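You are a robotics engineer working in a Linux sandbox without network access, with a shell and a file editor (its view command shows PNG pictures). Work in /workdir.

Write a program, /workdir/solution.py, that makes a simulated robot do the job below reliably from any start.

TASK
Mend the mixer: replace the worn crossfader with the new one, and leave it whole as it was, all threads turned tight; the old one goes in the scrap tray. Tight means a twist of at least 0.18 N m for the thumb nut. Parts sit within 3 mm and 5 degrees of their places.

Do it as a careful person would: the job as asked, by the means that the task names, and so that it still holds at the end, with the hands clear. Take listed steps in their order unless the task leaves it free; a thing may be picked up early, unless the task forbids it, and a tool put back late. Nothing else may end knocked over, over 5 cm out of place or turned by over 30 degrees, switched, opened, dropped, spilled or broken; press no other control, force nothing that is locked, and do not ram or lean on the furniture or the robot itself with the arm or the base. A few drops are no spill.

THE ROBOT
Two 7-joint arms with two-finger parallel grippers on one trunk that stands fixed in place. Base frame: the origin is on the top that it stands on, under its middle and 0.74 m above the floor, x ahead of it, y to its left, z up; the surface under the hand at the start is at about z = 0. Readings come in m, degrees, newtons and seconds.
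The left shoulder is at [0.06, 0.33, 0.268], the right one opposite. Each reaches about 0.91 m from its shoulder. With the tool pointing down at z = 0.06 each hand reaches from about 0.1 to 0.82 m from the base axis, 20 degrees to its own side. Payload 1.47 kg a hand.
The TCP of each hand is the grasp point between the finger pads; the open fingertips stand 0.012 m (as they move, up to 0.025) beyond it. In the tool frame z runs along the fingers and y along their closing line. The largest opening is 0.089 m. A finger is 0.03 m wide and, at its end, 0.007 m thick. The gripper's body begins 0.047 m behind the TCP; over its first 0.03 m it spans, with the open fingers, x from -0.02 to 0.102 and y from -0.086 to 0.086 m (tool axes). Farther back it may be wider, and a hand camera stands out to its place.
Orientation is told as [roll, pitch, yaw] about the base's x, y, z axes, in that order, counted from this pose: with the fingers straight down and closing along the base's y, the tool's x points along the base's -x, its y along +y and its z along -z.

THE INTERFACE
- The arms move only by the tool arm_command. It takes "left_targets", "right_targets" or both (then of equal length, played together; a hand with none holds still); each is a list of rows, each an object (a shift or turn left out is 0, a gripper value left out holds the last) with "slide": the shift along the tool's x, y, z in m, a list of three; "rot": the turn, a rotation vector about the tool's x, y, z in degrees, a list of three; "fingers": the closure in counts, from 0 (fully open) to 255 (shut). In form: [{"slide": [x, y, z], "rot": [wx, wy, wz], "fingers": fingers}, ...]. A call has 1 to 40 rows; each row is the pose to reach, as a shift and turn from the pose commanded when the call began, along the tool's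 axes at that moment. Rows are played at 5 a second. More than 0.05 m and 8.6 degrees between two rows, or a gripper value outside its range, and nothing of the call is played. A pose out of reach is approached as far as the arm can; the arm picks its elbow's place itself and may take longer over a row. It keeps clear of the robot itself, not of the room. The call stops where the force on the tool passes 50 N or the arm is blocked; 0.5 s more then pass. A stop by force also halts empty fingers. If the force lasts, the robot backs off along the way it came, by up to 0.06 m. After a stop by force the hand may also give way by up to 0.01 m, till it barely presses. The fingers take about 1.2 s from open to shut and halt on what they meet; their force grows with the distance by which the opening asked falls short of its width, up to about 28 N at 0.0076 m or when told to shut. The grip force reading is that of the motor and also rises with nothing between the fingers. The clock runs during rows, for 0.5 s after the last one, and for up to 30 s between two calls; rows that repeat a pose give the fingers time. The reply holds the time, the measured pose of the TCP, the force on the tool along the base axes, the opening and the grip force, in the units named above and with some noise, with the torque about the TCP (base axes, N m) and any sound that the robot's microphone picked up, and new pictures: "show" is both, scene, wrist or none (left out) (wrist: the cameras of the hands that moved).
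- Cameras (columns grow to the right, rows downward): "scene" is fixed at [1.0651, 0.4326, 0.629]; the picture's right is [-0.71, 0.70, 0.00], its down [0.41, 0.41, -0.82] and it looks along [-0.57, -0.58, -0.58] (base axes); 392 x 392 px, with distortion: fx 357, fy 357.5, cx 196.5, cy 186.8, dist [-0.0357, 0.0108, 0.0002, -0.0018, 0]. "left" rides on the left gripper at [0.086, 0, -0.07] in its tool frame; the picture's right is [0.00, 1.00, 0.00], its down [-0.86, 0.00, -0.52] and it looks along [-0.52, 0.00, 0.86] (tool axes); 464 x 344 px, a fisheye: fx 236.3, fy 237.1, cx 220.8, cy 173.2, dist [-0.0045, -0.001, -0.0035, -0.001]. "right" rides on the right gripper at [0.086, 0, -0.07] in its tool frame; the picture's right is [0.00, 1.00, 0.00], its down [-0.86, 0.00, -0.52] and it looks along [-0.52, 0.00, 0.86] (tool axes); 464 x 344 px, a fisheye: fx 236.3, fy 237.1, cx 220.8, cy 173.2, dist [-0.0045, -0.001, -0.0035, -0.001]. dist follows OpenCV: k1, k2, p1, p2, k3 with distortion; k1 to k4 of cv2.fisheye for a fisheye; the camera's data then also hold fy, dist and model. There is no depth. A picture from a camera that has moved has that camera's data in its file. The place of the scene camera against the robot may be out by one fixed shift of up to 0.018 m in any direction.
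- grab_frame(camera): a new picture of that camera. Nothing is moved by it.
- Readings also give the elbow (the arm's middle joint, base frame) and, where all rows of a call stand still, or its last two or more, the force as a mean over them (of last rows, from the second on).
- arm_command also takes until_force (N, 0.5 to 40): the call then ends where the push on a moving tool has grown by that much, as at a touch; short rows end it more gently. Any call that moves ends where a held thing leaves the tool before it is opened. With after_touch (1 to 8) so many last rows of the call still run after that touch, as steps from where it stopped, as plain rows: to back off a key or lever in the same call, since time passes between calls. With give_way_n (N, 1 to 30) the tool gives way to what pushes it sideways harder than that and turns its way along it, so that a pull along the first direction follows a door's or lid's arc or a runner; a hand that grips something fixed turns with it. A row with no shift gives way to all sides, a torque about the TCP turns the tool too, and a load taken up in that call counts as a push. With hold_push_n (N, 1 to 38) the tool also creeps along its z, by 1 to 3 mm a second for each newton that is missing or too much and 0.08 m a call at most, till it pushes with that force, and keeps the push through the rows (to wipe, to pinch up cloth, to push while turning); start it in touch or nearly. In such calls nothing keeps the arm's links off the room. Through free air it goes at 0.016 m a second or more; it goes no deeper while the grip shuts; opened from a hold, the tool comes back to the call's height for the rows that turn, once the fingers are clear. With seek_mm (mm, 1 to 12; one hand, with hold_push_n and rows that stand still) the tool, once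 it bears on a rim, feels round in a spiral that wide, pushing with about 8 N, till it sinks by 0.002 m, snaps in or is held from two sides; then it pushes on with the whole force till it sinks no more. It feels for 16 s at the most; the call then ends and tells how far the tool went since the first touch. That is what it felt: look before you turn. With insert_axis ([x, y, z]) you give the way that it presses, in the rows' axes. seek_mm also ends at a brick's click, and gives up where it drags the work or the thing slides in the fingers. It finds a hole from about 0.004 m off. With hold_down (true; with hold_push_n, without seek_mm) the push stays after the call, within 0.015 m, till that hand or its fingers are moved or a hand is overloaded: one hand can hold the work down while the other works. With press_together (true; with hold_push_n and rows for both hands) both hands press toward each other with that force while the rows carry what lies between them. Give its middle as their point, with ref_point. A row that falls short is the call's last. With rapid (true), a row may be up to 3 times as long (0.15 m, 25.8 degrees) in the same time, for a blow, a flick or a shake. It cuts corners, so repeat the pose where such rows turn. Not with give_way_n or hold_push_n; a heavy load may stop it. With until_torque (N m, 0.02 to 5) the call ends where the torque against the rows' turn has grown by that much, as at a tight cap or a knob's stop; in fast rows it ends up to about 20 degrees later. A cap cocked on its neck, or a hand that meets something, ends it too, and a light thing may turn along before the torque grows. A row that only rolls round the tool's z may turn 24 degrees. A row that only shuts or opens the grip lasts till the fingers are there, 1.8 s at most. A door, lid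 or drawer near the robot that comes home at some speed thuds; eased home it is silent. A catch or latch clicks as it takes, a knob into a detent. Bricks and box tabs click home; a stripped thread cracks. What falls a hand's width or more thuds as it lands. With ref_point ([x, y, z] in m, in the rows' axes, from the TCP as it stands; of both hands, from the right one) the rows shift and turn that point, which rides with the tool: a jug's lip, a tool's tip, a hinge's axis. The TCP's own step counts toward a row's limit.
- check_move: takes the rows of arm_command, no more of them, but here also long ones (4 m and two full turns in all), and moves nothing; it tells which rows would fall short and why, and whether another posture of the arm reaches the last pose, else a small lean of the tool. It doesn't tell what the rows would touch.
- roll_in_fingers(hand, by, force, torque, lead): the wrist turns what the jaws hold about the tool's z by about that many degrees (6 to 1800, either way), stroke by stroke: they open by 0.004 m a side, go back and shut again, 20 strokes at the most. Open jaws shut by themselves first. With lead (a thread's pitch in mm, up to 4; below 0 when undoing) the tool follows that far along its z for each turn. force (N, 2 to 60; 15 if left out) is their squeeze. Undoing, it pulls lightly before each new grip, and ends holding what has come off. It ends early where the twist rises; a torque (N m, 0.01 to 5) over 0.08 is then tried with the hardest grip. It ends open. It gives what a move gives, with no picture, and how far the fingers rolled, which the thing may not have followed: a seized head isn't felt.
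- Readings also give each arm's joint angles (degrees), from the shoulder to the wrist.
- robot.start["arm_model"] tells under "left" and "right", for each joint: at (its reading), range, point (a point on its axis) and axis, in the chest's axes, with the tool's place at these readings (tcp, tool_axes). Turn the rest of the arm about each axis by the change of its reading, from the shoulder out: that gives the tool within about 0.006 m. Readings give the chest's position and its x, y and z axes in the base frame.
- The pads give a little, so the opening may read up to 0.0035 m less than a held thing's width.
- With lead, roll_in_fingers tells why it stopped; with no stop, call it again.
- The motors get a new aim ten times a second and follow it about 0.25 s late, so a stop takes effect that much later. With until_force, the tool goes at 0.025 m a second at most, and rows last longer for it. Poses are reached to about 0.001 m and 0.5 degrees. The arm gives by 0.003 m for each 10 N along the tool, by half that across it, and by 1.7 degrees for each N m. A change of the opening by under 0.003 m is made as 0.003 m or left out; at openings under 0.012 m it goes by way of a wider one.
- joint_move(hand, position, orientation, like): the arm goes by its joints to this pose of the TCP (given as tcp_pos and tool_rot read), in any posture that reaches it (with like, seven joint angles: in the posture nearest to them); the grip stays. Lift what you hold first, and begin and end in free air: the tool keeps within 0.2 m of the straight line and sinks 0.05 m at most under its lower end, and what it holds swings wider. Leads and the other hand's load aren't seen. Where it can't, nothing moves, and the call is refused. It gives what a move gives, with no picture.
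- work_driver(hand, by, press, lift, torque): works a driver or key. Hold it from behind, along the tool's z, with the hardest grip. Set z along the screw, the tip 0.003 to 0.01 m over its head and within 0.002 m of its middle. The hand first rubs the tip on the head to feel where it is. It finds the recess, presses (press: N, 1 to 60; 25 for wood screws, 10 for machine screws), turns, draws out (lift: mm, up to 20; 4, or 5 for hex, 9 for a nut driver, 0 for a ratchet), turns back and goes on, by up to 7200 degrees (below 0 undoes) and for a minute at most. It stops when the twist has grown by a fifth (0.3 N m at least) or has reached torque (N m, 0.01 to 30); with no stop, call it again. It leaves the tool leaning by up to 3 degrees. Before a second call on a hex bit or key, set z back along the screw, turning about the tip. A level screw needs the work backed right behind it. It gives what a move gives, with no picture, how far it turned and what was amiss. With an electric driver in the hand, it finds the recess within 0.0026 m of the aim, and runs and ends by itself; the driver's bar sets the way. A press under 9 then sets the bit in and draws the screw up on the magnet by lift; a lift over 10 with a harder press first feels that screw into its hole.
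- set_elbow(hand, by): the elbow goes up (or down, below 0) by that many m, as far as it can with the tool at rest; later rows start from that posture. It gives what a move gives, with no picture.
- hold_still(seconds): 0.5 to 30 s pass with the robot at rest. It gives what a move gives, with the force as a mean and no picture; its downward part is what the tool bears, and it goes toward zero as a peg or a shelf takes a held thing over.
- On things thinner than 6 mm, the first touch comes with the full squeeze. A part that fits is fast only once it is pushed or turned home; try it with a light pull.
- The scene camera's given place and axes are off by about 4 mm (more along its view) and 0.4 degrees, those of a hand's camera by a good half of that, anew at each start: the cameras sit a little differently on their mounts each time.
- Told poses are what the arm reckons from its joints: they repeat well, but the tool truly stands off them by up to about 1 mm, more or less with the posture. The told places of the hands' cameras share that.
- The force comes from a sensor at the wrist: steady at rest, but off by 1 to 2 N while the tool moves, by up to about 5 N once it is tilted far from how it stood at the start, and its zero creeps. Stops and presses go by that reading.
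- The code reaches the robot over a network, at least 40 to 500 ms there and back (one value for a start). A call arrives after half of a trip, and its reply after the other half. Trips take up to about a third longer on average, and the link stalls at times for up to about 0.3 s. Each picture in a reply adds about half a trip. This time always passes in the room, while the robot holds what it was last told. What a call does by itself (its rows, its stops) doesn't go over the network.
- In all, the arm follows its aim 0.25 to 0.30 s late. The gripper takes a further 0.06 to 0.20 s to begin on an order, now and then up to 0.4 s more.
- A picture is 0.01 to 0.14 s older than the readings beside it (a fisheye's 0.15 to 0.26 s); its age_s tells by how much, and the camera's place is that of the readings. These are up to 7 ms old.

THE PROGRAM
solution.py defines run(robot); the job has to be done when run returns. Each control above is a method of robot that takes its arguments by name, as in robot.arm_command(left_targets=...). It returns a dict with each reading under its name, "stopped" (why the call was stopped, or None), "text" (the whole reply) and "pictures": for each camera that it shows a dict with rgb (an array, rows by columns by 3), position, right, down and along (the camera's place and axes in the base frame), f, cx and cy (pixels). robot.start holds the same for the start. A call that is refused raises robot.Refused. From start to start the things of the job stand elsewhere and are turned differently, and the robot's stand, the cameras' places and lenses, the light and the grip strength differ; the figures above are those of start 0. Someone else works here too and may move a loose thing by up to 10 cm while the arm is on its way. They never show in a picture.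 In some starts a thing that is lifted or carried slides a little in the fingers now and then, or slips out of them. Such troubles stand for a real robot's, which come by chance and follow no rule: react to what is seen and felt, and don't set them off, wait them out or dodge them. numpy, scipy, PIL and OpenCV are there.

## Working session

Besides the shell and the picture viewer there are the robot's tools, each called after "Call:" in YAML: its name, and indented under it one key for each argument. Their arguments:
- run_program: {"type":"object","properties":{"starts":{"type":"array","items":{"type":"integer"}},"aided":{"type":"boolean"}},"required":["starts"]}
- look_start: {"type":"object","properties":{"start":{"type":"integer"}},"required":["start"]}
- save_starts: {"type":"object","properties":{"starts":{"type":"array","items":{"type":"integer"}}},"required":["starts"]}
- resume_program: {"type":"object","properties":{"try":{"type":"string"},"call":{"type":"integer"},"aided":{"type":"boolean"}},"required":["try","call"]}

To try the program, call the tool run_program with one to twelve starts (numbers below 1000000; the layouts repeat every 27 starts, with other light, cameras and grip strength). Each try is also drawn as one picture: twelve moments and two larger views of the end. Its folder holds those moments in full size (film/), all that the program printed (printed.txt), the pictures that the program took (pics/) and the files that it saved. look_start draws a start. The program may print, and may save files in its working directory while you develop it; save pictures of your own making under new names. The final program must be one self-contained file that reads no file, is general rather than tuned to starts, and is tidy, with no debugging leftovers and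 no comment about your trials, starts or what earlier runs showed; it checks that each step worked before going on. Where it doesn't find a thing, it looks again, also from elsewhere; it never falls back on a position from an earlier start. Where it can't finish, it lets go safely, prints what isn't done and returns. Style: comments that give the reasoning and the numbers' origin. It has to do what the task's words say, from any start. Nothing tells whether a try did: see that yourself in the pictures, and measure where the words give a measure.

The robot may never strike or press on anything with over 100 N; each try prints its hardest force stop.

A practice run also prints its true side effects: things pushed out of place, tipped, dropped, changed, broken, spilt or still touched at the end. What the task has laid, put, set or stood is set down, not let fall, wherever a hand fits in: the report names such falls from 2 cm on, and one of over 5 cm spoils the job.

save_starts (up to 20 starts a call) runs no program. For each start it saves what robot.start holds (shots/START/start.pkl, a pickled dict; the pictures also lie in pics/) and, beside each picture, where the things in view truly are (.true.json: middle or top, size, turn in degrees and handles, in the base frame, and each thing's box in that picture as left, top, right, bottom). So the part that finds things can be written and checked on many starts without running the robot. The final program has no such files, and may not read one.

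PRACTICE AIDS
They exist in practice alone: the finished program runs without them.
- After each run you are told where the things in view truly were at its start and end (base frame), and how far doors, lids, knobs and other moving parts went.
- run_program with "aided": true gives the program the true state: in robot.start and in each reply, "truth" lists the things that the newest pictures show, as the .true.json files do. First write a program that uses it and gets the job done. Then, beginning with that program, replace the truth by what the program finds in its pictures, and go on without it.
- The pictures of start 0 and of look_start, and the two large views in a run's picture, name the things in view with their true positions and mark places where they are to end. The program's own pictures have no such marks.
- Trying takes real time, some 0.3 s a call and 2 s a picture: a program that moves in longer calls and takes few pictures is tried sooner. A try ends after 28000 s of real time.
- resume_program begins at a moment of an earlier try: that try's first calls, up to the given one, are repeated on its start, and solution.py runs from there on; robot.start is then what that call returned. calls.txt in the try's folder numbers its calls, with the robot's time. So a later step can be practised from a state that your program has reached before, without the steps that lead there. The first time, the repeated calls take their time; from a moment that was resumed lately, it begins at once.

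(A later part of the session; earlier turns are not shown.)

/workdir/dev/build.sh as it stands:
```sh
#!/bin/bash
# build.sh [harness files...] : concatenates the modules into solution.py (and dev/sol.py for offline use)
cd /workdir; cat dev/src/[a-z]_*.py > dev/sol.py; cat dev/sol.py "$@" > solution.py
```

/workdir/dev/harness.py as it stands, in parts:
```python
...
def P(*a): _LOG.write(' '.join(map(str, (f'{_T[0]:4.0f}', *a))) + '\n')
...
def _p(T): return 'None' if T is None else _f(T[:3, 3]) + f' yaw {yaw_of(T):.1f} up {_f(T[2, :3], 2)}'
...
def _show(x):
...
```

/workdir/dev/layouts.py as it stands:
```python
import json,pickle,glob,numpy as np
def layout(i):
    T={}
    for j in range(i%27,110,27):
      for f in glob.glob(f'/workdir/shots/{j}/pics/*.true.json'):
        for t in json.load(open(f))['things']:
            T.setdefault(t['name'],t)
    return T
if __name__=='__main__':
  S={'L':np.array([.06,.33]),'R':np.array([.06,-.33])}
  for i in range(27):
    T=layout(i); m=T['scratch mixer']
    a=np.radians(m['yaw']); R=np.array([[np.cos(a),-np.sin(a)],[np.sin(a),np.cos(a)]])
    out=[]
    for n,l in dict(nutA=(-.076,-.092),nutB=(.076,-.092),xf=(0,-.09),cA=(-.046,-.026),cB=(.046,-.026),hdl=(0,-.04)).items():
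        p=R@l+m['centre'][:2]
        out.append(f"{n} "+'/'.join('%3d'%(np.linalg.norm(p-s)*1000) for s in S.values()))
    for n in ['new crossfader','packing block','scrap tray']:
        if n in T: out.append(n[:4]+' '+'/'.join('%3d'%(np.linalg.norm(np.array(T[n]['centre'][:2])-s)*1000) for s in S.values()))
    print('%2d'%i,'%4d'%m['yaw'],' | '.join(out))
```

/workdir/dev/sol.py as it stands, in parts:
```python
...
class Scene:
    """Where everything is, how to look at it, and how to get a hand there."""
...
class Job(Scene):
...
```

```bash
cd /workdir; cat dev/src/e_arm.py; sed -n 1,92p dev/src/b_robot_model.py
```

```text
# -------------------------------------------------------------------------- one arm

SHUT = 0
ROW_TURN, ROW_ROLL = 8.3, 23.5  # just under what one row may turn, and roll about the fingers


class Slipped(Trouble):
    """What the hand held is gone."""


def line(A, B, step, twist=None):
    """Poses from A (left out) to B, a row apart. twist picks the way round the tool's z."""
    axis = np.cross(A[:3, 2], B[:3, 2])
    swing = unit(axis) * angle(A[:3, 2], B[:3, 2])
    roll = yaw_of(inv(turn(swing) @ A) @ B)
    if twist is not None:
        roll += 360 * round((twist - roll) / 360)
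    n = int(max(apart(A, B) / step, np.hypot(roll, norm(swing)) / ROW_TURN)) + 1
    return [pose(A[:3, 3] + (B[:3, 3] - A[:3, 3]) * f, (turn(swing, f) @ A @ turn(Z, roll * f))[:3, :3])
            for f in np.arange(1, n + 1) / n]


def sweep_yaws(start, end, step):
    """A row may roll far only if it does nothing else, so the yaws begin at the start."""
    return np.linspace(start, end, int(abs(end - start) / step) + 2)


class Arm:
    """An arm's last readings, the pose it was last told, and what it holds."""

    def __init__(self, robot, side):
        self.robot, self.side, self.sign = robot, side, 1 if side == 'left' else -1
        self.heard = ''
        self.read(robot.start)
        self.tare()
        self.aim = self.T
        self.unreachable = []
        self.held = self.grip = None
        self.mount, self.calibrated, self.pressing = np.eye(4), False, False

    def read(self, reply):
        def reading(name):
            return np.array(reply[f'{self.side}_{name}'], float)

        axes = Rotation.from_euler('xyz', reading('tool_rot'), degrees=True).as_matrix()
        self.T = pose(1000 * reading('tcp_pos'), axes) @ DOWN
        self.force, self.torque = reading('wrist_force'), reading('ft_torque')
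        self.width, self.elbow = 1000 * float(reading('gripper_width')), 1000 * reading('elbow')
        self.joints = reading('joint angles')
        self.heard += str(reply.get('heard') or '')

    def tare(self):
        """To be called in free air: the sensor's zero creeps, and changes with the tool's tilt."""
        self.zero_force, self.zero_torque, self.heard = self.force, self.torque, ''

    @property
    def load(self):
        return self.force - self.zero_force

    def twist(self, point):
        """The torque about the upright through a point, which a tilted tool's TCP lies beside."""
        return (self.torque - self.zero_torque + np.cross(self.T[:3, 3] - point, self.load) / 1000)[2]

    def posture(self, T):
        return Posture(self.side, T)

    def reaches(self, T, slack=0):
        return self.posture(T).possible(slack) and not any(
            apart(T, U) < 70 and norm(rotvec(inv(T) @ U)) < 40 for U in self.unreachable)

    def rows(self, steps):
        """Rows for tool poses; a number among them asks for that opening of the fingers."""
        rows, shift, spin = [], np.zeros(3), np.zeros(3)
        for step in steps:
            row = {}
            if np.ndim(step):
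                step = inv(self.aim) @ step
                shift, before, spin = step[:3, 3], spin, rotvec(step)
                if norm(spin - before) > 180:  # carry on past half a turn
                    spin = spin - 360 * unit(spin)
            else:
                row['fingers'] = round(255 * (1 - step / OPEN))
            rows.append({'slide': (shift / 1000).tolist(), 'rot': spin.tolist(), **row})
        return rows

    def play(self, steps, **options):
        """Runs the steps and tells whether they were stopped or fell far short."""
        for first in range(0, len(steps), 40):
            part = steps[first:first + 40]
            reply = self.robot.arm_command(**{f'{self.side}_targets': self.rows(part)}, **options)
            self.read(reply)
            self.aim = ([self.aim] + [step for step in part if np.ndim(step)])[-1]
            # Rows count from the pose last told, which the robot changes when it stops or
            # yields. Where nothing bends the arm, that pose is the one it stands at.
            short = apart(self.aim, self.T) * (norm(self.force) < 4)
            if reply['stopped'] or short > 3:
                self.aim = self.T
            if self.held:
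                self.held.T = self.T @ inv(self.grip.tool)
                if self.width < self.grip.width - 5:
                    raise Slipped(f'the {self.held.name} slipped from the fingers')
            if reply['stopped'] or short > 15:
                return True
        return False

    def move(self, T, step=20, **options):
        return self.play(line(self.aim, T, step), **options)

    def settle(self, T):
        """Moves to T and takes up what the joints' play leaves over."""
        self.move(T)
        if apart(self.T, T) > 0.7:
            self.aim = self.T
            self.move(T)

    def lower(self, T, beyond, force):
        """Feels down to T and a little beyond; gives the touch's height above T, or None."""
        self.tare()
        near = raised(T, min(4, self.aim[2, 3] - T[2, 3]))
        path = line(self.aim, near, 5) + line(near, raised(T, -beyond), 2)
        return self.T[2, 3] - T[2, 3] if self.play(path, until_force=force) else None

    def bear(self, force):
        """Pushes straight down with that force (pulls, below 0), or until something gives.

        The arm bends like a spring of 1.2 to 3.3 N a millimetre, and in doing so also pushes
        sideways, which would cock a part in its seat. Both are corrected step by step.
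        """
        start = self.T
        for _ in range(14):
            excess = self.load - force * Z
            if norm(excess) < 2.5 or apart(self.T, start) > 8:
                return
            self.move(pose(np.clip(excess * (0.2, 0.2, 0.4), -5, 5)) @ self.aim, 3)

    def seek(self, force):
        """Feels round for the hole and presses straight down, however the tool is tilted."""
        self.play([self.aim] * 5, hold_push_n=force, seek_mm=4, insert_axis=(-self.aim[2, :3]).tolist())
        self.bear(0)
        self.aim = self.T

    def tug(self):
        """Pulls lightly and tells whether the held part stays: 4 mm of give are 4 to 6 N."""
        before = self.force[2]
        for _ in range(2):
            self.play([raised(self.aim, 4)] * 2)
            if not 1.5 < before - self.force[2] < 4.5:  # else it is in doubt, and pulls further
                break
        return before - self.force[2] >= 4.5

    def let_go(self, back=30):
        opening = self.grip.opening if self.grip else min(self.width + 14, OPEN)
        self.held = self.grip = None
        self.play([opening])
        clear = backed(self.T, back)
        for _ in range(3):
            if apart(self.T, clear) > 4:
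                self.move(clear, 12)

    def lift_elbow(self):
        """The elbow drifts outward as the hand moves; the planning takes it to be up."""
        by = self.posture(self.T).elbow[2] - self.elbow[2]
        if by > 6:
            self.read(self.robot.set_elbow(hand=self.side, by=by / 1000))

    def unwind(self, beyond):
        """Sets the shoulder straight, if its first joint is that far off. For free air only.

        While the upper arm stands upright, the first and third joints turn against each
        other; once one of them is near its stop, the arm has lost some of its reach.
        """
        x, y, _ = self.posture(self.T).wrist - SHOULDER[self.side]
        facing = -self.sign * np.degrees(np.arctan2(y, x))
        if abs(self.joints[0] - facing) > beyond:
            angles = Rotation.from_matrix((self.aim @ DOWN)[:3, :3]).as_euler('xyz', degrees=True)
            with suppress(self.robot.Refused):
                self.read(self.robot.joint_move(
                    hand=self.side, position=(self.aim[:3, 3] / 1000).tolist(),
                    orientation=angles.tolist(), like=[float(facing), 0, 0, *self.joints[3:].tolist()]))

    def follow(self, path, wall):
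        """Plays a long way in pieces and tells whether it was stopped.

        The elbow drifts by up to 25 mm a row, so the nearer the wall, the shorter the pieces.
        """
        while path:
            self.lift_elbow()
            count = int(np.clip((wall - abs(self.elbow[1]) - 125) / 25, 2, 10))
            if self.play(line(self.aim, path[0], 45) + path[1:count]):
                return True
            path = path[count:]
        self.lift_elbow()
        return False

    def shape(self):
        body = Posture(self.side, self.T).shape(self.width, self.elbow)
        return body + self.held.shape.moved(self.held.T) if self.held else body


# ------------------------------------------------------------------ the robot's body

SHOULDER = {'left': np.array([60, 330, 268.0]), 'right': np.array([60, -330, 268.0])}
DOWN = np.diag([-1.0, 1, -1, 1])  # the tool's axes at roll, pitch, yaw = 0
CAMERA = np.array([86, 0, -70.0])  # the hand camera in the tool frame
OPEN = 88.7
# Link lengths, from robot.start["arm_model"].
UPPER_ARM, FOREARM, WRIST_OFFSET, WRIST_TO_TCP = 297.7, 351.2, 76, 247
FOLDED, REACH = 138, 632  # shoulder to wrist; near its ends, 125 and 649, the arm follows poorly
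SPIN = 140  # the last joint turns further, but then the arm swings its elbow out


def tip_length(opening):
    """How far the fingertips stand beyond the TCP: they swing forward as they close."""
    return np.interp(opening, [0, 12, 23, 33, 47, 68, OPEN],
                     [24.8, 25.6, 25.8, 25.2, 23.8, 19.9, 12.8])


@lru_cache(None)
def gripper_shape(opening):
    """The hand in its tool frame. All but the fingers' ends carry a pad for safety."""
    tip, y = tip_length(opening), opening / 2
    knuckle = max(58, y + 38)
    parts = [box((-20, 20), (-knuckle, knuckle), (-50, -85), pad=4, spacing=22),
             box((-12, 12), (-22, 22), (-80, -140), pad=30, spacing=30),
             box((70, 102), (-17, 17), (-52, -88), pad=5, spacing=20),
             box((30, 80), (-12, 12), (-85, -125), pad=8, spacing=25),
             rod(Z * -150, Z * -WRIST_TO_TCP, 50)]
    for side in (-1, 1):
        parts += [box((-15, 15), (side * y, side * (y + 7)), (tip, tip - 20), spacing=7.5),
                  box((-15, 15), (side * y, side * (y + 14)), (tip - 20, tip - 40), spacing=10),
                  box((-15, 15), (side * (y + 4), side * (y + 28)), (tip - 42, -50), pad=3)]
    return union(parts)


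class Posture:
    """The elbow-up posture that the arm takes for a tool pose."""

    def __init__(self, side, T):
        self.T, self.shoulder, z = T, SHOULDER[side], T[:3, 2]
        self.flange = T[:3, 3] - WRIST_TO_TCP * z
        back = self.shoulder - self.flange
        for _ in range(4):  # the wrist's offset points back along the forearm
            offset = unit(back - z * (back @ z))
            self.wrist = self.flange + WRIST_OFFSET * offset
            self.stretch = norm(self.wrist - self.shoulder)
            line = (self.wrist - self.shoulder) / self.stretch
            up = unit(Z - line * line[2])
            along = (UPPER_ARM ** 2 + self.stretch ** 2 - FOREARM ** 2) / (2 * self.stretch)
            self.elbow = (self.shoulder + along * line
                          + np.sqrt(max(UPPER_ARM ** 2 - along ** 2, 0)) * up)
            forearm = unit(self.elbow - self.wrist)
            # The forearm's axis passes the elbow 77.5 mm to the outside.
            back = 0.975 * forearm + 0.221 * unit(up - forearm * (up @ forearm))
        self.spin = np.degrees(np.arctan2(-back @ T[:3, 1], -back @ T[:3, 0]))
        self.bend = angle(-back, z)  # near 0 the wrist is singular
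        # By check_move, the robot keeps these parts of a hand this far from the other shoulder.
        keep = (self.flange, 200), (apply(T, CAMERA), 180), (T[:3, 3], 215)
        rooms = [np.hypot(x - self.shoulder[0], y + self.shoulder[1]) - far for (x, y, _), far in keep]
        # A wrist that gets over or behind its own shoulder winds the first joint up to its stop.
        x, y, z = self.wrist - self.shoulder
        self.room = min(*rooms, x + abs(y) / 2 - max(z, 0) / 5 - 20)

    def possible(self, slack=0):
        return (FOLDED - slack < self.stretch < REACH + slack and abs(self.spin) < SPIN + 2 * slack
                and 22 - slack < self.bend < 150 and self.room > -slack)

    def effort(self):
        """A cost that favours an upright tool, a bent arm and a centred last joint."""
        return (angle(self.T[:3, 2], -Z) + max(self.stretch - 600, 260 - self.stretch, 0) / 5
                + (self.spin / 50) ** 2)

    def shape(self, opening, elbow=None):
        """The elbow is 245 mm broad, and drifts sideways by 30 mm more than it leans back."""
        elbow = self.elbow if elbow is None else elbow
        ahead = unit((self.wrist - self.shoulder) * (1, 1, 0))
        across = (100 + max((self.shoulder - elbow) @ ahead, 0)) * ahead[[1, 0, 2]] * (1, -1, 0)
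        return union([gripper_shape(round(opening)).moved(self.T), rod(self.flange, self.wrist, 50),
                      rod(self.wrist, elbow, 52), rod(elbow - across, elbow + across, 52),
                      rod(elbow, (elbow + self.shoulder) / 2, 56)])


def tool_axes(yaw, tilt=0):
    """Fingers down, then tilted about their closing line; a tilt above 0 lifts the camera."""
    return turn(Z, yaw) @ turn(Y, tilt) @ DOWN


# The arms' columns, and the pole with its clamp that stands between them.
STAND = union([rod(s * (1, 1, 0), s, 65) for s in SHOULDER.values()]
              + [rod((0, 0, 0), (-130, 0, 700), 30), box((-90, 60), (-35, 35), (0, 70), pad=5)])
```

```bash
cd /workdir; cat dev/harness.py dev/x2.py dev/lg.sh dev/sub.py; echo ------; cat dev/mock.py
```

```text
# ======================================================================== dev harness
import pickle as _pk, time as _time, traceback as _tb
_LOG = open('log.txt', 'a', buffering=1); _T = [0.0]; _TRUTH = {}; _VIEWS = []
def P(*a): _LOG.write(' '.join(map(str, (f'{_T[0]:4.0f}', *a))) + '\n')
def _f(v, n=1): return '(' + ' '.join(f'{x:.{n}f}' for x in np.ravel(v)) + ')'
def _p(T): return 'None' if T is None else _f(T[:3, 3]) + f' yaw {yaw_of(T):.1f} up {_f(T[2, :3], 2)}'
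def _truth(names=None):
    for t in _TRUTH.get('last') or []:
        if names is None or any(n in t['name'] for n in names):
            P('      TRUE', t['name'], _f(np.multiply(t.get('centre', t.get('top')), 1000), 0), t['yaw'], t.get('tilt'))
class _Proxy:
    def __init__(s, r): s._r = r; s.start = r.start; s.Refused = r.Refused; _TRUTH['last'] = r.start.get('truth'); s.n = 0
    def __getattr__(s, name):
        fn = getattr(s._r, name)
        def call(**kw):
            s.n += 1
            try: o = fn(**kw)
            except s.Refused as e: P('REFUSED', name, e); raise
            _T[0] = o.get('time', _T[0])
            if o.get('truth'): _TRUTH['last'] = o['truth']
            if name == 'grab_frame': P(f'    #{s.n} picture', kw['camera']); return o
            h = kw.get('hand') or ('left' if 'left_targets' in kw else 'right')
            opts = {k: (v if not isinstance(v, list) else '') for k, v in kw.items() if not k.endswith('targets') and k != 'hand'}
            ex = [(k, v) for k, v in o.items() if k not in ('stopped', 'text', 'time', 'truth', 'pictures', 'taken', 'arm_model') and not k.startswith(('left', 'right', 'chest', 'stopped'))]
            st = (o['stopped'] or '').replace('the force on the tool changed by as much as was asked', 'TOUCH').replace('stopped in ', '').replace(f' ({h} hand)', '')
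            if h + '_tcp_pos' in o:
                P(f'    #{s.n}', h[0], name if name != 'arm_command' else f'{len(kw[h + "_targets"])}r', _f(np.multiply(o[h + '_tcp_pos'], 1000)), _f(o[h + '_tool_rot'], 0), 'F' + _f(o[h + '_wrist_force']),
                  'Tz %.2f' % o[h + '_ft_torque'][2], 'w%.1f' % (1000 * o[h + '_gripper_width']), 'j7 %.0f' % o[h + '_joint angles'][6], 'J1=%.0f' % o[h + '_joint angles'][0] if abs(o[h + '_joint angles'][0]) > 70 else '', 'EL%.0f' % (1000 * o[h + '_elbow'][1]) if abs(o[h + '_elbow'][1]) > 0.39 else '', opts or '', st[:110], ex or '')
            else: P(name, o['text'])
            return o
        return call
def _show(x):
    if isinstance(x, Arm): return x.side
    if isinstance(x, Part): return x.name
    if isinstance(x, np.ndarray): return _p(x) if x.shape == (4, 4) else _f(x)
    if isinstance(x, Grip): return f'grip(w{x.width:.0f} {_f(x.tool[:3, 3])} z{_f(x.tool[:3, 2], 2)})'
    if isinstance(x, (list, tuple)): return '[' + ', '.join(map(_show, x[:5])) + ']'
    if isinstance(x, float): return f'{x:.2f}'
    if isinstance(x, View): return f'view{getattr(x, "n", "")}'
    return str(x)[:40] if isinstance(x, (int, str, bool, type(None), np.generic)) else type(x).__name__
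def _trace(cls, name, after=None, enter=True):
    fn = getattr(cls, name, None)
    if fn is None: return
    def wrapped(self, *a, **k):
        if enter: P('>', name, *map(_show, a))
        try: r = fn(self, *a, **k)
        except Exception as e: P('!', name, type(e).__name__, e); raise
        if after: after(self, a, r)
        return r
    setattr(cls, name, wrapped)
_view0 = Scene.view
def _view(self, camera, picture=None):
    v = _view0(self, camera, picture); v.n = len(_VIEWS)
    _VIEWS.append(dict(cam=camera, t=_T[0], T=v.T.copy(), mount=self.arms[camera].mount if camera in self.arms else np.eye(4), rgb=v.rgb, tint=v.tint, focal=v.focal, centre=v.centre, dist=v.dist, fisheye=v.fisheye,
                       screen=(v.screen.frames, v.screen.halves, v.screen.pads), truth=_TRUTH.get('last'), mixer=self.mixer, tray=self.tray, block=self.block, leaflet=self.leaflet, parts=[(p.T, p.fitted) for p in self.parts],
                       tools={s: (a.T, a.width, a.held and self.parts.index(a.held), a.grip and a.grip.tool) for s, a in self.arms.items()}))
    _pk.dump(_VIEWS[-1], open('views.pkl', 'ab')); P('      view', v.n, camera)
    return v
Scene.view = _view
_sweep0 = sweep
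def sweep(*a, **k):
    r = _sweep0(*a, **k); P('      sweep', a[1][0][0], *[f'{s:.2f} {_f(T[:3, 3], 0)} {yaw_of(T):.0f};' for s, T in r[:2]]); return r
_trace(Scene, 'fit_mixer', lambda s, a, r: (P('      mixer', _p(r[0])[:-20], f'share {r[1]:.2f} n {r[2]}', _f(r[3][:3, 3]) + _f(rotvec(r[3]), 2) if r[3][0, 3] else ''), _truth(['mixer'])), enter=False)
for _n in ('survey', 'calibrate', 'locate_mixer', 'overview'): _trace(Scene, _n)
_trace(Scene, 'find_things', lambda s, a, r: _truth(['new', 'tray', 'block', 'leaflet', 'mixer']))
for _n in ('put_aside','scrap','push_on','screw_on','pull_off','unscrew','hold_down','fetch','park','hand_over','offer','start_nut','grasp_nut','recover','find','locate_tray','set_down','finish'): _trace(Job, _n)
_trace(Job, 'grasp', lambda s, a, r: P('      grasped', _show(r)))
_trace(Job, 'recognise', lambda s, a, r: (P('      recognise', a[0].name, len(a[2]), 'starts', f'{r[0]:.2f}', _p(r[1])), _truth([a[0].name])), enter=False)
_trace(Job, 'check_hold', lambda s, a, r: P('      hold', _show(a[0].grip)))
_run = run
def print(*a): P('PRINT', *a); __import__('builtins').print(f'{_T[0]:.0f}', *a)
def run(robot):
    t0 = _time.time()
    try: _run(_Proxy(robot))
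    except Exception: P(_tb.format_exc()); print(_tb.format_exc()[-300:])
    P('END real', _time.time() - t0, 'cpu', _time.process_time())
#!/bin/bash
# lg.sh run from to [grep -v pattern]
awk -v a=$2 -v b=$3 '$1>=a && $1<=b' /workdir/runs/$1/log.txt | grep -v "TRUE scr\|picture\|sweep\|^ *[0-9]* ! ${4:+\\|$4}" | sed "s/; the commanded pose[^[]*//; s/'insert_axis': '', //; s/the [a-z]* tool went since the first touch/went/; s/it sank and bears again, or is held from two sides/SANK/; s/np.float64//; s/\[(.hardest press.*//; s/ up (0.00 0.00 1.00)//; s/  */ /g" | cut -c1-${W:-190}
def sub(f,a,b,n=1):
    f='/workdir/dev/src/'+{'a':'a_geometry','b':'b_robot_model','c':'c_vision','d':'d_things','e':'e_arm','f':'f_scene','g':'g_job'}[f]+'.py'
    s=open(f).read(); assert s.count(a)==n,(f,a,s.count(a)); open(f,'w').write(s.replace(a,b))
def between(f,a,b,new):
    f='/workdir/dev/src/'+{'a':'a_geometry','b':'b_robot_model','c':'c_vision','d':'d_things','e':'e_arm','f':'f_scene','g':'g_job'}[f]+'.py'
    s=open(f).read(); i=s.index(a); j=s.index(b,i) if b else len(s); open(f,'w').write(s[:i]+new+s[j:])
------
"""Kinematic stand-in for the robot: checks the planning on every layout without the simulator."""
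import sys; sys.path.insert(0,'/workdir/dev')
from off import *
import sol, traceback
class Mock:
    class Refused(Exception): pass
    def __init__(s,n):
        s.start,s.views=start_views(n); s.start=dict(s.start); s.r=dict(s.start); s.T={h:tool(s.start,h) for h in SHOULDER}; s.t=0; s.job=None; s.tz=0; s.calls=0
    def reply(s,h,stopped=None,**kw):
        T=s.T[h]; P=Posture(h,T); r=s.r
        r.update({h+'_tcp_pos':T[:3,3]/1000,h+'_tool_rot':Rotation.from_matrix((T@DOWN)[:3,:3]).as_euler('xyz',degrees=True),h+'_elbow':P.elbow/1000,h+'_joint angles':[0]*6+[P.spin*(1 if h=='left' else -1)]})
        s.calls+=1; return {**r,'stopped':stopped,**kw}
    def joint_move(s,hand,**k): return s.reply(hand)
    def set_elbow(s,hand,by): return s.reply(hand)
    def arm_command(s,left_targets=None,right_targets=None,**o):
        h='left' if left_targets else 'right'; rows=left_targets or right_targets; assert len(rows)<=40
        T0=prev=s.T[h]; s.t+=.8
        for r in rows:
            T=T0@pose(np.multiply(r['slide'],1000))@turn(r['rot']); w=rotvec(inv(prev)@T)
            assert apart(T,prev)<=50 and (norm(w)<=8.6 or (norm(w[:2])<.1 and norm(w)<=24)),(apart(T,prev),w)
            s.t+=max(.2,apart(T,prev)/25 if 'until_force' in o else 0); prev=T
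            if 'fingers' in r: s.r[h+'_gripper_width']=max(OPEN*(1-r['fingers']/255),s.stop.get(h,0) if r['fingers']==255 else 0)/1000; s.t+=.6
        s.T[h]=prev; return s.reply(h,heard='snap' if 'hold_push_n' in o else None)
def trial(n,verbose=False):
    L=layout(n); rob=Mock(n); rob.stop={}; job=Job(rob); notes=[]; t0=time.time()
    def survey():
        job.leaflet=tpose(L['leaflet']); job.set_mixer(tpose(L['scratch mixer'])); job.tray=tpose(L['scrap tray'])
        job.block=sweep(rob.views,BLOCK_PATTERN,(500,0),600,6,np.arange(0,180,10),things=job.things())[0][1]
        t=L['new crossfader']; job.new.T=pose(np.multiply(t['centre'],1000)*(1,1,0)+Z*9)@turn(Z,t['yaw'])@turn(X,90)@pose(Z*-6); job.overviews=list(rob.views)
        
        for arm in job.arms.values(): arm.move(pose((max(arm.aim[0,3],480),np.clip(arm.aim[1,3],-420,420),380),arm.aim[:3,:3]),40)
        job.overview(0); job.overview(1); job.overview(2); a=job.nearest(apply(job.mixer,(*SOCKET,0))); job.calibrate(a); job.calibrate(job.other(a)); job.overviews=list(rob.views)
    job.survey=survey; job.view=lambda *a:None
    job.find_mixer=lambda v,r,**k:(job.mixer,np.eye(4)); job.fit_mixer=lambda v,T,**k:(job.mixer,1,99,np.eye(4)); job.check_hold=lambda a:None
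    job.recognise=lambda part,v,st,*a:(1,part.T); job.locate_tray=lambda arm:job.look(arm,job.tray[:3,3],250)
    g0=job.grasp
    def grasp(arm,grip,part,T=None):
        rob.stop[arm.side]=grip.width; notes.append(f'{arm.side[0].upper()}{grip.tilt or ""}'+('e' if grip.width==76 else 'x' if grip.width==40.5 else '')); return g0(arm,grip,part,T)
    job.grasp=grasp
    def lower(arm,T,beyond,force):
        if arm.held in job.nuts and T[2,3]>70: T=raised(T,4.8)
        arm.move(T,5,until_force=3); return 0
    Arm.lower=lower
    Arm.tug=lambda arm:state['on']; Arm.bear=lambda arm,f:None; Arm.seek=lambda arm,f:setattr(arm,'heard','snap'); state={'on':False}; so=job.screw_on
    def screw_on(n): state['on']=True; so(n)
    job.screw_on=screw_on; ng=job.nut_grip
    def nut_grip(n):
        a,g=ng(n); job.nut_tilt=g.tilt; lo,hi=job.stroke(a,g,n); notes.append(f'<{hi-lo}>'); return a,g
    job.nut_grip=nut_grip
    tn=job.turn_nut
    def turn_nut(arm,grip,nut,a,b,*r,**k):
        y=tn(arm,grip,nut,a,b,*r,**k)
        if b<a and nut.undone<0: arm.torque=Z*.4
        else: arm.torque=Z*0
        return y
    job.turn_nut=turn_nut; h0=job.hold_down
    def hold(helper,T):
        rob.stop[helper.side]=0
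        h0(helper,T)
        notes.append(f'h{angle(helper.aim[:3,2],-Z):.0f}s{helper.posture(T).stretch:.0f}(%d,%d)'%tuple(apply(inv(job.mixer)@T,(0,0,25))[:2].round()))
    pp=job.plan_pull
    def plan_pull(part):
        r=pp(part)
        if r[2] is None and part is not job.plate: notes.append('NOHELP')
        return r
    job.plan_pull=plan_pull
    job.hold_down=hold; ho=job.hand_over
    def hand(g,u): a=ho(g,u); notes.append('@%d,%d,%d'%tuple(a.held.T[:3,3])); return a
    job.hand_over=hand
    try:
        job.survey()
        for name,step,part in job.steps(): notes.append('|'); step(part)
        job.finish(); res='ok'
    except Exception as e:
        res=f'FAIL {type(e).__name__} {e}'
        if verbose or not isinstance(e,(Trouble,GiveUp)): traceback.print_exc(limit=-4)
    print(n,res,f'{rob.t:.0f}s cpu {time.time()-t0:.0f}',' '.join(x for x in notes if x).replace(' | ','|'),flush=True)
    return job
if __name__=='__main__':
    from multiprocessing import Pool
    ns=[int(a) for a in sys.argv[1:]] or [i for i in range(27) if i!=17]
    if len(ns)==1: trial(ns[0],True)
    else:
        with Pool(2) as p: 
            class _N:
                pass
            def f(n): trial(n)
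            import os
        pid=os.fork()
        for n in ns[pid>0::2]: trial(n)
        if pid: os.wait()
```

```bash
cd /workdir; cp -r dev/src dev/bak/src032; cat >> dev/harness.py <<'EOF'
_workable0 = Scene.workable
def _workable(self, *a, **k):
    if _time.process_time() > 1800: raise RuntimeError('cpu guard')
    return _workable0(self, *a, **k)
Scene.workable = _workable
_parking0 = Job.parking
def _parking(self, arm, grip, part, T, *a, **k):
    t = _time.process_time(); r = _parking0(self, arm, grip, part, T, *a, **k)
    P('      parking', arm.side, part.name, _show(grip), _p(r), f'cpu {_time.process_time() - t:.1f}'); return r
Job.parking = _parking
EOF
cat dev/x2.py | head; cat dev/off.py; dev/build.sh dev/harness.py dev/x2.py; ls runs/032_start217/pics | head -50 | tr '\n' ' '
```

```text
for _n in ('put_aside','scrap','push_on','screw_on','pull_off','unscrew','hold_down','fetch','park','hand_over','offer','start_nut','grasp_nut','recover','find','locate_tray','set_down','finish'): _trace(Job, _n)
_trace(Job, 'grasp', lambda s, a, r: P('      grasped', _show(r)))
_trace(Job, 'recognise', lambda s, a, r: (P('      recognise', a[0].name, len(a[2]), 'starts', f'{r[0]:.2f}', _p(r[1])), _truth([a[0].name])), enter=False)
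_trace(Job, 'check_hold', lambda s, a, r: P('      hold', _show(a[0].grip)))
_run = run
def print(*a): P('PRINT', *a); __import__('builtins').print(f'{_T[0]:.0f}', *a)
def run(robot):
    t0 = _time.time()
    try: _run(_Proxy(robot))
    except Exception: P(_tb.format_exc()); print(_tb.format_exc()[-300:])
import sys,pickle,glob,json,time; sys.path.insert(0,'/workdir/dev')
from sol import *
from layouts import layout
def save(ims,out='/workdir/v/a.png',cols=2):
    h=max(i.shape[0] for i in ims); w=max(i.shape[1] for i in ims)
    W=np.zeros((h*((len(ims)+cols-1)//cols),w*cols,3),np.uint8)
    for k,i in enumerate(ims):
        if i.ndim==2: i=np.dstack([np.uint8(255*np.clip(i,0,1))]*3)
        W[(k//cols)*h:(k//cols)*h+i.shape[0],(k%cols)*w:(k%cols)*w+i.shape[1]]=i
    cv2.imwrite(out,W[...,::-1])
def logs(run): return {e['tag']:e for e in pickle.load(open(f'/workdir/runs/{run}_start0/log.pkl','rb'))}
def tool(r,h): return pose(np.multiply(r[h+'_tcp_pos'],1000),Rotation.from_euler('xyz',r[h+'_tool_rot'],degrees=True).as_matrix())@DOWN
def screen(r): return union(Posture(h,tool(r,h)).shape(r[h+"_gripper_width"]*1000,np.multiply(r[h+"_elbow"],1000)) for h in SHOULDER)
def start_views(s):
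    st=pickle.load(open(f'/workdir/shots/{s}/start.pkl','rb'))
    return st,[View(p,np.eye(4),table_tint(p['rgb']),screen(st)) for p in st['pictures'].values()]
def tpose(t): return at(*np.multiply(t['centre'][:2],1000),0,t['yaw'])
def big(v,sc=2,g=.7): return cv2.resize((255*(v.rgb/255.)**g).astype(np.uint8),None,fx=sc,fy=sc,interpolation=cv2.INTER_CUBIC)
def dots(im,v,P,sc=2,col=(255,0,255),r=18):
    for u,w in v.project(np.array(P)):
        if abs(u)<2000 and abs(w)<2000: cv2.circle(im,(int((u+.5)*sc*16-8),int((w+.5)*sc*16-8)),r,col,-1,cv2.LINE_AA,4)
    return im
STARTS=sorted(int(d.split('/')[-1]) for d in glob.glob('/workdir/shots/*'))
def wrap(a,m=360): return (a+m/2)%m-m/2
def records(d):
    out=[]
    with open(f'/workdir/runs/{d}/views.pkl','rb') as f:
        while True:
            try: out.append(pickle.load(f))
            except EOFError: return out
def view_of(r,mount=None):
    v=View.__new__(View); v.T=r['T'].copy() if mount is None else r['T']@inv(r['mount'])@mount
    for k in ('rgb','tint','focal','centre','dist','fisheye'): setattr(v,k,r[k])
    v.screen=Shape(*r['screen']); v.glaring=(v.rgb[...,1]>245).mean()>0.3; v.rec=r; return v
class FakeRobot:
    class Refused(Exception): pass
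    def __init__(s): s.start=pickle.load(open('/workdir/shots/0/start.pkl','rb'))
def job_of(r):
    j=Job(FakeRobot()); j.mixer=r['mixer']
    for p,(T,f) in zip(j.parts,r['parts']): p.T,p.fitted=T,f
    for k in ('tray','block','leaflet'): setattr(j,k,r.get(k))
    for s,(T,w,h,g) in r['tools'].items():
        a=j.arms[s]; a.T=a.aim=T; a.width=w
        if g is not None and h is not None: a.held=j.parts[h]; a.grip=Grip(g,w,0,w+14)
    return j
def true(r,name): return [t for t in r['truth'] or [] if name in t['name']]
def crop(v,P,half=50,sc=3,ch=None,pts=None):
    u=v.project(np.array([P]))[0]; M=np.float32([[sc,0,sc*(half-u[0])],[0,sc,sc*(half-u[1])]])
    src=(255*(v.rgb/255.)**.7).astype(np.uint8) if ch is None else np.dstack([np.uint8(255*np.clip(v.channels[ch],0,1))]*3)
    im=cv2.warpAffine(src,M,(2*half*sc,)*2,flags=cv2.INTER_CUBIC)
    if pts is not None:
        for a,b in v.project(pts)@M[:,:2].T+M[:,2]: cv2.circle(im,(int(a*16),int(b*16)),16,(255,0,255),-1,cv2.LINE_AA,4)
    return im
000_left.json 000_left.png 000_right.json 000_right.png 000_scene.json 000_scene.png 010_left.json 010_left.png 012_right.json 012_right.png 014_scene.json 014_scene.png 020_left.json 020_left.png 022_left.json 022_left.png 025_left.json 025_left.png 033_right.json 033_right.png 037_right.json 037_right.png 042_right.json 042_right.png 053_left.json 053_left.png 083_left.json 083_left.png 106_left.json 106_left.png 128_left.json 128_left.png 149_left.json 149_left.png 175_left.json 175_left.png 221_left.json 221_left.png 258_left.json 258_left.png 263_left.json 263_left.png 
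```

Call:
run_program:
  starts: [217,214,220]
  aided: true

```text
start 217: the program ran to its end; ended at 1116 s after 489 calls; force stops 0; side effects: none; picture: runs/033_start217/film.png
truly, at the start (base frame, m): scratch mixer middle [0.601, 0.231, 0.045], turned 136.0 degrees; fader plate middle [0.644, 0.275, 0.085], turned 136.0 degrees; new crossfader middle [0.629, -0.334, 0.009], turned -121.0 degrees; thumb nut middle [0.72, 0.244, 0.082], turned 136.0 degrees; thumb nut middle [0.611, 0.35, 0.082], turned 136.0 degrees; channel fader cap middle [0.652, 0.217, 0.086], turned 136.0 degrees; channel fader cap middle [0.586, 0.281, 0.086], turned 136.0 degrees; crossfader cap middle [0.664, 0.295, 0.086], turned 136.0 degrees; scrap top [0.569, -0.14, 0.004], turned 41.0 degrees; leaflet middle [0.274, 0.012, 0.133], turned 88.0 degrees; scrap tray middle [0.569, -0.14, 0.015], turned 41.0 degrees
truly, at the end (base frame, m): scratch mixer middle [0.6, 0.231, 0.045], turned 136.0 degrees; fader plate middle [0.643, 0.275, 0.085], turned 136.0 degrees; new crossfader middle [0.662, 0.296, 0.063], turned 136.0 degrees; thumb nut middle [0.718, 0.245, 0.082], turned 153.0 degrees; thumb nut middle [0.608, 0.35, 0.082], turned 128.0 degrees; channel fader cap middle [0.651, 0.218, 0.086], turned 136.0 degrees; channel fader cap middle [0.584, 0.281, 0.086], turned 136.0 degrees; crossfader cap middle [0.662, 0.296, 0.086], turned 137.0 degrees; worn crossfader middle [0.57, -0.141, 0.028], turned 40.0 degrees; scrap top [0.569, -0.14, 0.004], turned 41.0 degrees
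1111 The crossfader is replaced.

start 214: the program ran to its end; ended at 1532 s after 625 calls; force stops 0; side effects: none; picture: runs/033_start214/film.png
truly, at the start (base frame, m): scratch mixer middle [0.231, -0.105, 0.045], turned -97.0 degrees; fader plate middle [0.169, -0.098, 0.085], turned -97.0 degrees; new crossfader middle [0.123, 0.211, 0.009], turned 34.0 degrees; thumb nut middle [0.149, -0.018, 0.082], turned -97.0 degrees; thumb nut middle [0.13, -0.169, 0.082], turned -97.0 degrees; channel fader cap middle [0.211, -0.056, 0.086], turned -97.0 degrees; channel fader cap middle [0.199, -0.148, 0.086], turned -97.0 degrees; crossfader cap middle [0.141, -0.094, 0.086], turned -97.0 degrees; worn crossfader middle [0.141, -0.094, 0.063], turned -97.0 degrees; scrap top [0.25, 0.11, 0.004], turned -90.0 degrees; leaflet middle [0.515, -0.169, 0.133], turned -91.0 degrees; scrap tray middle [0.25, 0.11, 0.015], turned -90.0 degrees; packing block middle [0.1, 0.09, 0.007], turned -90.0 degrees
truly, at the end (base frame, m): scratch mixer middle [0.23, -0.105, 0.045], turned -97.0 degrees; fader plate middle [0.169, -0.097, 0.085], turned -97.0 degrees; thumb nut middle [0.148, -0.018, 0.082], turned -140.0 degrees; thumb nut middle [0.267, 0.07, 0.017], turned 167.0 degrees; channel fader cap middle [0.371, 0.058, 0.009], turned -97.0 degrees; channel fader cap middle [0.62, 0.13, 0.009], turned -98.0 degrees; crossfader cap middle [0.56, 0.371, 0.009], turned -97.0 degrees; worn crossfader middle [0.25, 0.137, 0.028], turned -90.0 degrees; scrap top [0.249, 0.119, 0.004], turned -89.0 degrees; leaflet middle [0.515, -0.169, 0.133], turned -91.0 degrees
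943 Trying again: the new crossfader slipped from the fingers
1120 Trying again: the fader plate slipped from the fingers
1396 Trying again: the thumb nut slipped from the fingers
1443 Trying again: no hand can get at the thumb nut
1455 Trying again: no hand can get at the thumb nut
1474 Trying again: no hand can get at the thumb nut
1480 Trying again: no hand can get at the thumb nut
1511 Trying again: no hand can get at the thumb nut
1524 Stopped: no hand can get at the thumb nut. Not done: tighten a thumb nut; put a channel fader cap back; put a channel fader cap back; put a crossfader cap back

start 220: the program ran to its end; ended at 1433 s after 704 calls; force stops 0; side effects: none; picture: runs/033_start220/film.png
truly, at the start (base frame, m): scratch mixer middle [0.658, 0.056, 0.045], turned 119.0 degrees; fader plate middle [0.712, 0.085, 0.085], turned 119.0 degrees; new crossfader middle [0.558, -0.146, 0.009], turned 18.0 degrees; thumb nut middle [0.775, 0.033, 0.082], turned 119.0 degrees; thumb nut middle [0.702, 0.167, 0.082], turned 119.0 degrees; channel fader cap middle [0.702, 0.028, 0.086], turned 119.0 degrees; channel fader cap middle [0.658, 0.109, 0.086], turned 119.0 degrees; crossfader cap middle [0.737, 0.099, 0.086], turned 119.0 degrees; scrap top [0.55, -0.31, 0.004], turned 90.0 degrees; leaflet middle [0.288, -0.024, 0.133], turned 83.0 degrees; scrap tray middle [0.55, -0.31, 0.015], turned 90.0 degrees
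truly, at the end (base frame, m): scratch mixer middle [0.656, 0.056, 0.045], turned 119.0 degrees; fader plate middle [0.71, 0.086, 0.085], turned 119.0 degrees; new crossfader middle [0.735, 0.1, 0.063], turned 119.0 degrees; thumb nut middle [0.774, 0.035, 0.082], turned -166.0 degrees; thumb nut middle [0.7, 0.168, 0.082], turned 142.0 degrees; channel fader cap middle [0.701, 0.029, 0.086], turned 119.0 degrees; channel fader cap middle [0.657, 0.109, 0.086], turned 119.0 degrees; crossfader cap middle [0.735, 0.1, 0.086], turned 119.0 degrees; worn crossfader middle [0.543, -0.314, 0.013], turned -88.0 degrees; scrap top [0.55, -0.31, 0.004], turned 90.0 degrees; scrap tray middle [0.55, -0.31, 0.015], turned 90.0 degrees
1273 Trying again: the fingers did not close on the channel fader cap
1428 The crossfader is replaced.
```

```bash
cd /workdir; grep -h "parking" runs/033_start217/log.txt | cut -c1-200; echo; grep -h "parking\|PRINT\|END" runs/033_start214/log.txt | cut -c1-200; echo; grep -h "parking\|PRINT\|END" runs/033_start220/log.txt | cut -c1-200
```

```text
  68       parking left fader plate grip(w10 (0.0 24.0 34.5) z(0.00 0.00 -1.00)) (520.0 470.0 1.5) yaw -149.2 up (0.00 0.00 1.00) cpu 0.8
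 140       parking left crossfader cap grip(w22 (-0.0 -0.6 19.8) z(0.00 0.00 -1.00)) (690.0 430.0 8.5) yaw -133.8 up (0.00 0.00 1.00) cpu 0.8
 212       parking left channel fader cap grip(w14 (-0.4 0.0 20.5) z(0.00 0.00 -1.00)) (670.0 500.0 8.5) yaw 136.0 up (0.00 0.00 1.00) cpu 0.8
 245       parking left channel fader cap grip(w14 (-0.1 0.0 20.0) z(0.00 0.00 -1.00)) (640.0 570.0 8.5) yaw 136.1 up (0.00 0.00 1.00) cpu 0.9
 370       parking left thumb nut grip(w25 (0.0 0.0 20.7) z(0.00 0.00 -1.00)) (730.0 390.0 7.5) yaw -68.5 up (0.00 0.00 1.00) cpu 0.7
 481       parking left thumb nut grip(w25 (0.0 0.0 20.7) z(0.00 0.00 -1.00)) (480.0 600.0 7.5) yaw -43.9 up (0.00 0.00 1.00) cpu 0.8
 516       parking left fader plate grip(w10 (0.0 24.1 34.6) z(0.00 0.00 -1.00)) (520.0 470.0 1.5) yaw -148.6 up (0.00 0.00 1.00) cpu 0.8

  86       parking left fader plate grip(w10 (0.0 24.0 34.5) z(0.00 0.00 -1.00)) (510.0 220.0 1.5) yaw -97.2 up (0.00 0.00 1.00) cpu 1.4
 146       parking left crossfader cap grip(w14 (-0.1 0.0 19.8) z(0.00 0.00 -1.00)) (560.0 370.0 8.5) yaw -7.1 up (0.00 0.00 1.00) cpu 2.1
 234       parking right channel fader cap grip(w14 (-0.5 0.0 19.4) z(0.00 0.00 -1.00)) (370.0 60.0 8.5) yaw -97.2 up (0.00 0.00 1.00) cpu 1.0
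 314       parking left channel fader cap grip(w22 (-0.0 -0.8 19.9) z(0.00 0.00 -1.00)) (620.0 130.0 8.5) yaw -97.4 up (0.00 0.00 1.00) cpu 1.8
 443       parking left thumb nut grip(w25 (0.0 0.0 20.7) z(0.00 0.00 -1.00)) (290.0 -290.0 7.5) yaw -147.1 up (0.00 0.00 1.00) cpu 1.4
 659       parking right thumb nut grip(w25 (-3.5 0.0 23.8) z(0.28 0.00 -0.96)) (180.0 -530.0 7.5) yaw 47.7 up (0.00 0.00 1.00) cpu 1.1
 732       parking left fader plate grip(w10 (-0.0 23.2 33.9) z(0.00 0.00 -1.00)) (520.0 240.0 1.5) yaw -96.8 up (0.00 0.00 1.00) cpu 1.6
 903       parking left new crossfader grip(w40 (-6.9 19.8 9.3) z(0.60 -0.80 -0.00)) (290.0 300.0 10.3) yaw -72.0 up (0.00 1.00 0.00) cpu 2.1
 943 PRINT Trying again: the new crossfader slipped from the fingers
1002       parking left new crossfader grip(w40 (-4.7 21.7 9.3) z(0.41 -0.91 -0.00)) (290.0 300.0 9.0) yaw 151.8 up (0.00 1.00 0.00) cpu 3.2
1120 PRINT Trying again: the fader plate slipped from the fingers
1396 PRINT Trying again: the thumb nut slipped from the fingers
1443 PRINT Trying again: no hand can get at the thumb nut
1455 PRINT Trying again: no hand can get at the thumb nut
1474 PRINT Trying again: no hand can get at the thumb nut
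1480 PRINT Trying again: no hand can get at the thumb nut
1511 PRINT Trying again: no hand can get at the thumb nut
1524 PRINT Stopped: no hand can get at the thumb nut. Not done: tighten a thumb nut; put a channel fader cap back; put a channel fader cap back; put a crossfader cap back
1532 END real 2054.0933940410614 cpu 145.515671594

  63       parking left fader plate grip(w10 (0.0 24.0 34.5) z(0.00 0.00 -1.00)) (600.0 290.0 1.5) yaw 28.7 up (0.00 0.00 1.00) cpu 0.9
 123       parking left crossfader cap grip(w22 (-0.0 -2.5 21.7) z(0.00 0.14 -0.99)) (680.0 440.0 8.5) yaw -151.2 up (0.00 0.00 1.00) cpu 0.8
 189       parking left channel fader cap grip(w14 (2.0 0.0 22.3) z(-0.14 0.00 -0.99)) (520.0 380.0 8.5) yaw 88.7 up (0.00 0.00 1.00) cpu 0.8
 221       parking left channel fader cap grip(w14 (0.3 0.0 19.2) z(0.00 0.00 -1.00)) (570.0 410.0 8.5) yaw 118.6 up (0.00 0.00 1.00) cpu 0.8
 471       parking left thumb nut grip(w25 (5.2 0.0 24.6) z(-0.41 0.00 -0.91)) (620.0 440.0 7.5) yaw -101.0 up (0.00 0.00 1.00) cpu 0.8
 582       parking left thumb nut grip(w25 (0.0 0.0 20.7) z(0.00 0.00 -1.00)) (710.0 390.0 7.5) yaw -61.0 up (0.00 0.00 1.00) cpu 0.9
 613       parking left fader plate grip(w10 (0.0 24.9 34.6) z(0.00 0.00 -1.00)) (600.0 280.0 1.5) yaw 29.0 up (0.00 0.00 1.00) cpu 0.8
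1273 PRINT Trying again: the fingers did not close on the channel fader cap
1428 PRINT The crossfader is replaced.
1433 END real 2122.2386724948883 cpu 57.019489395
```

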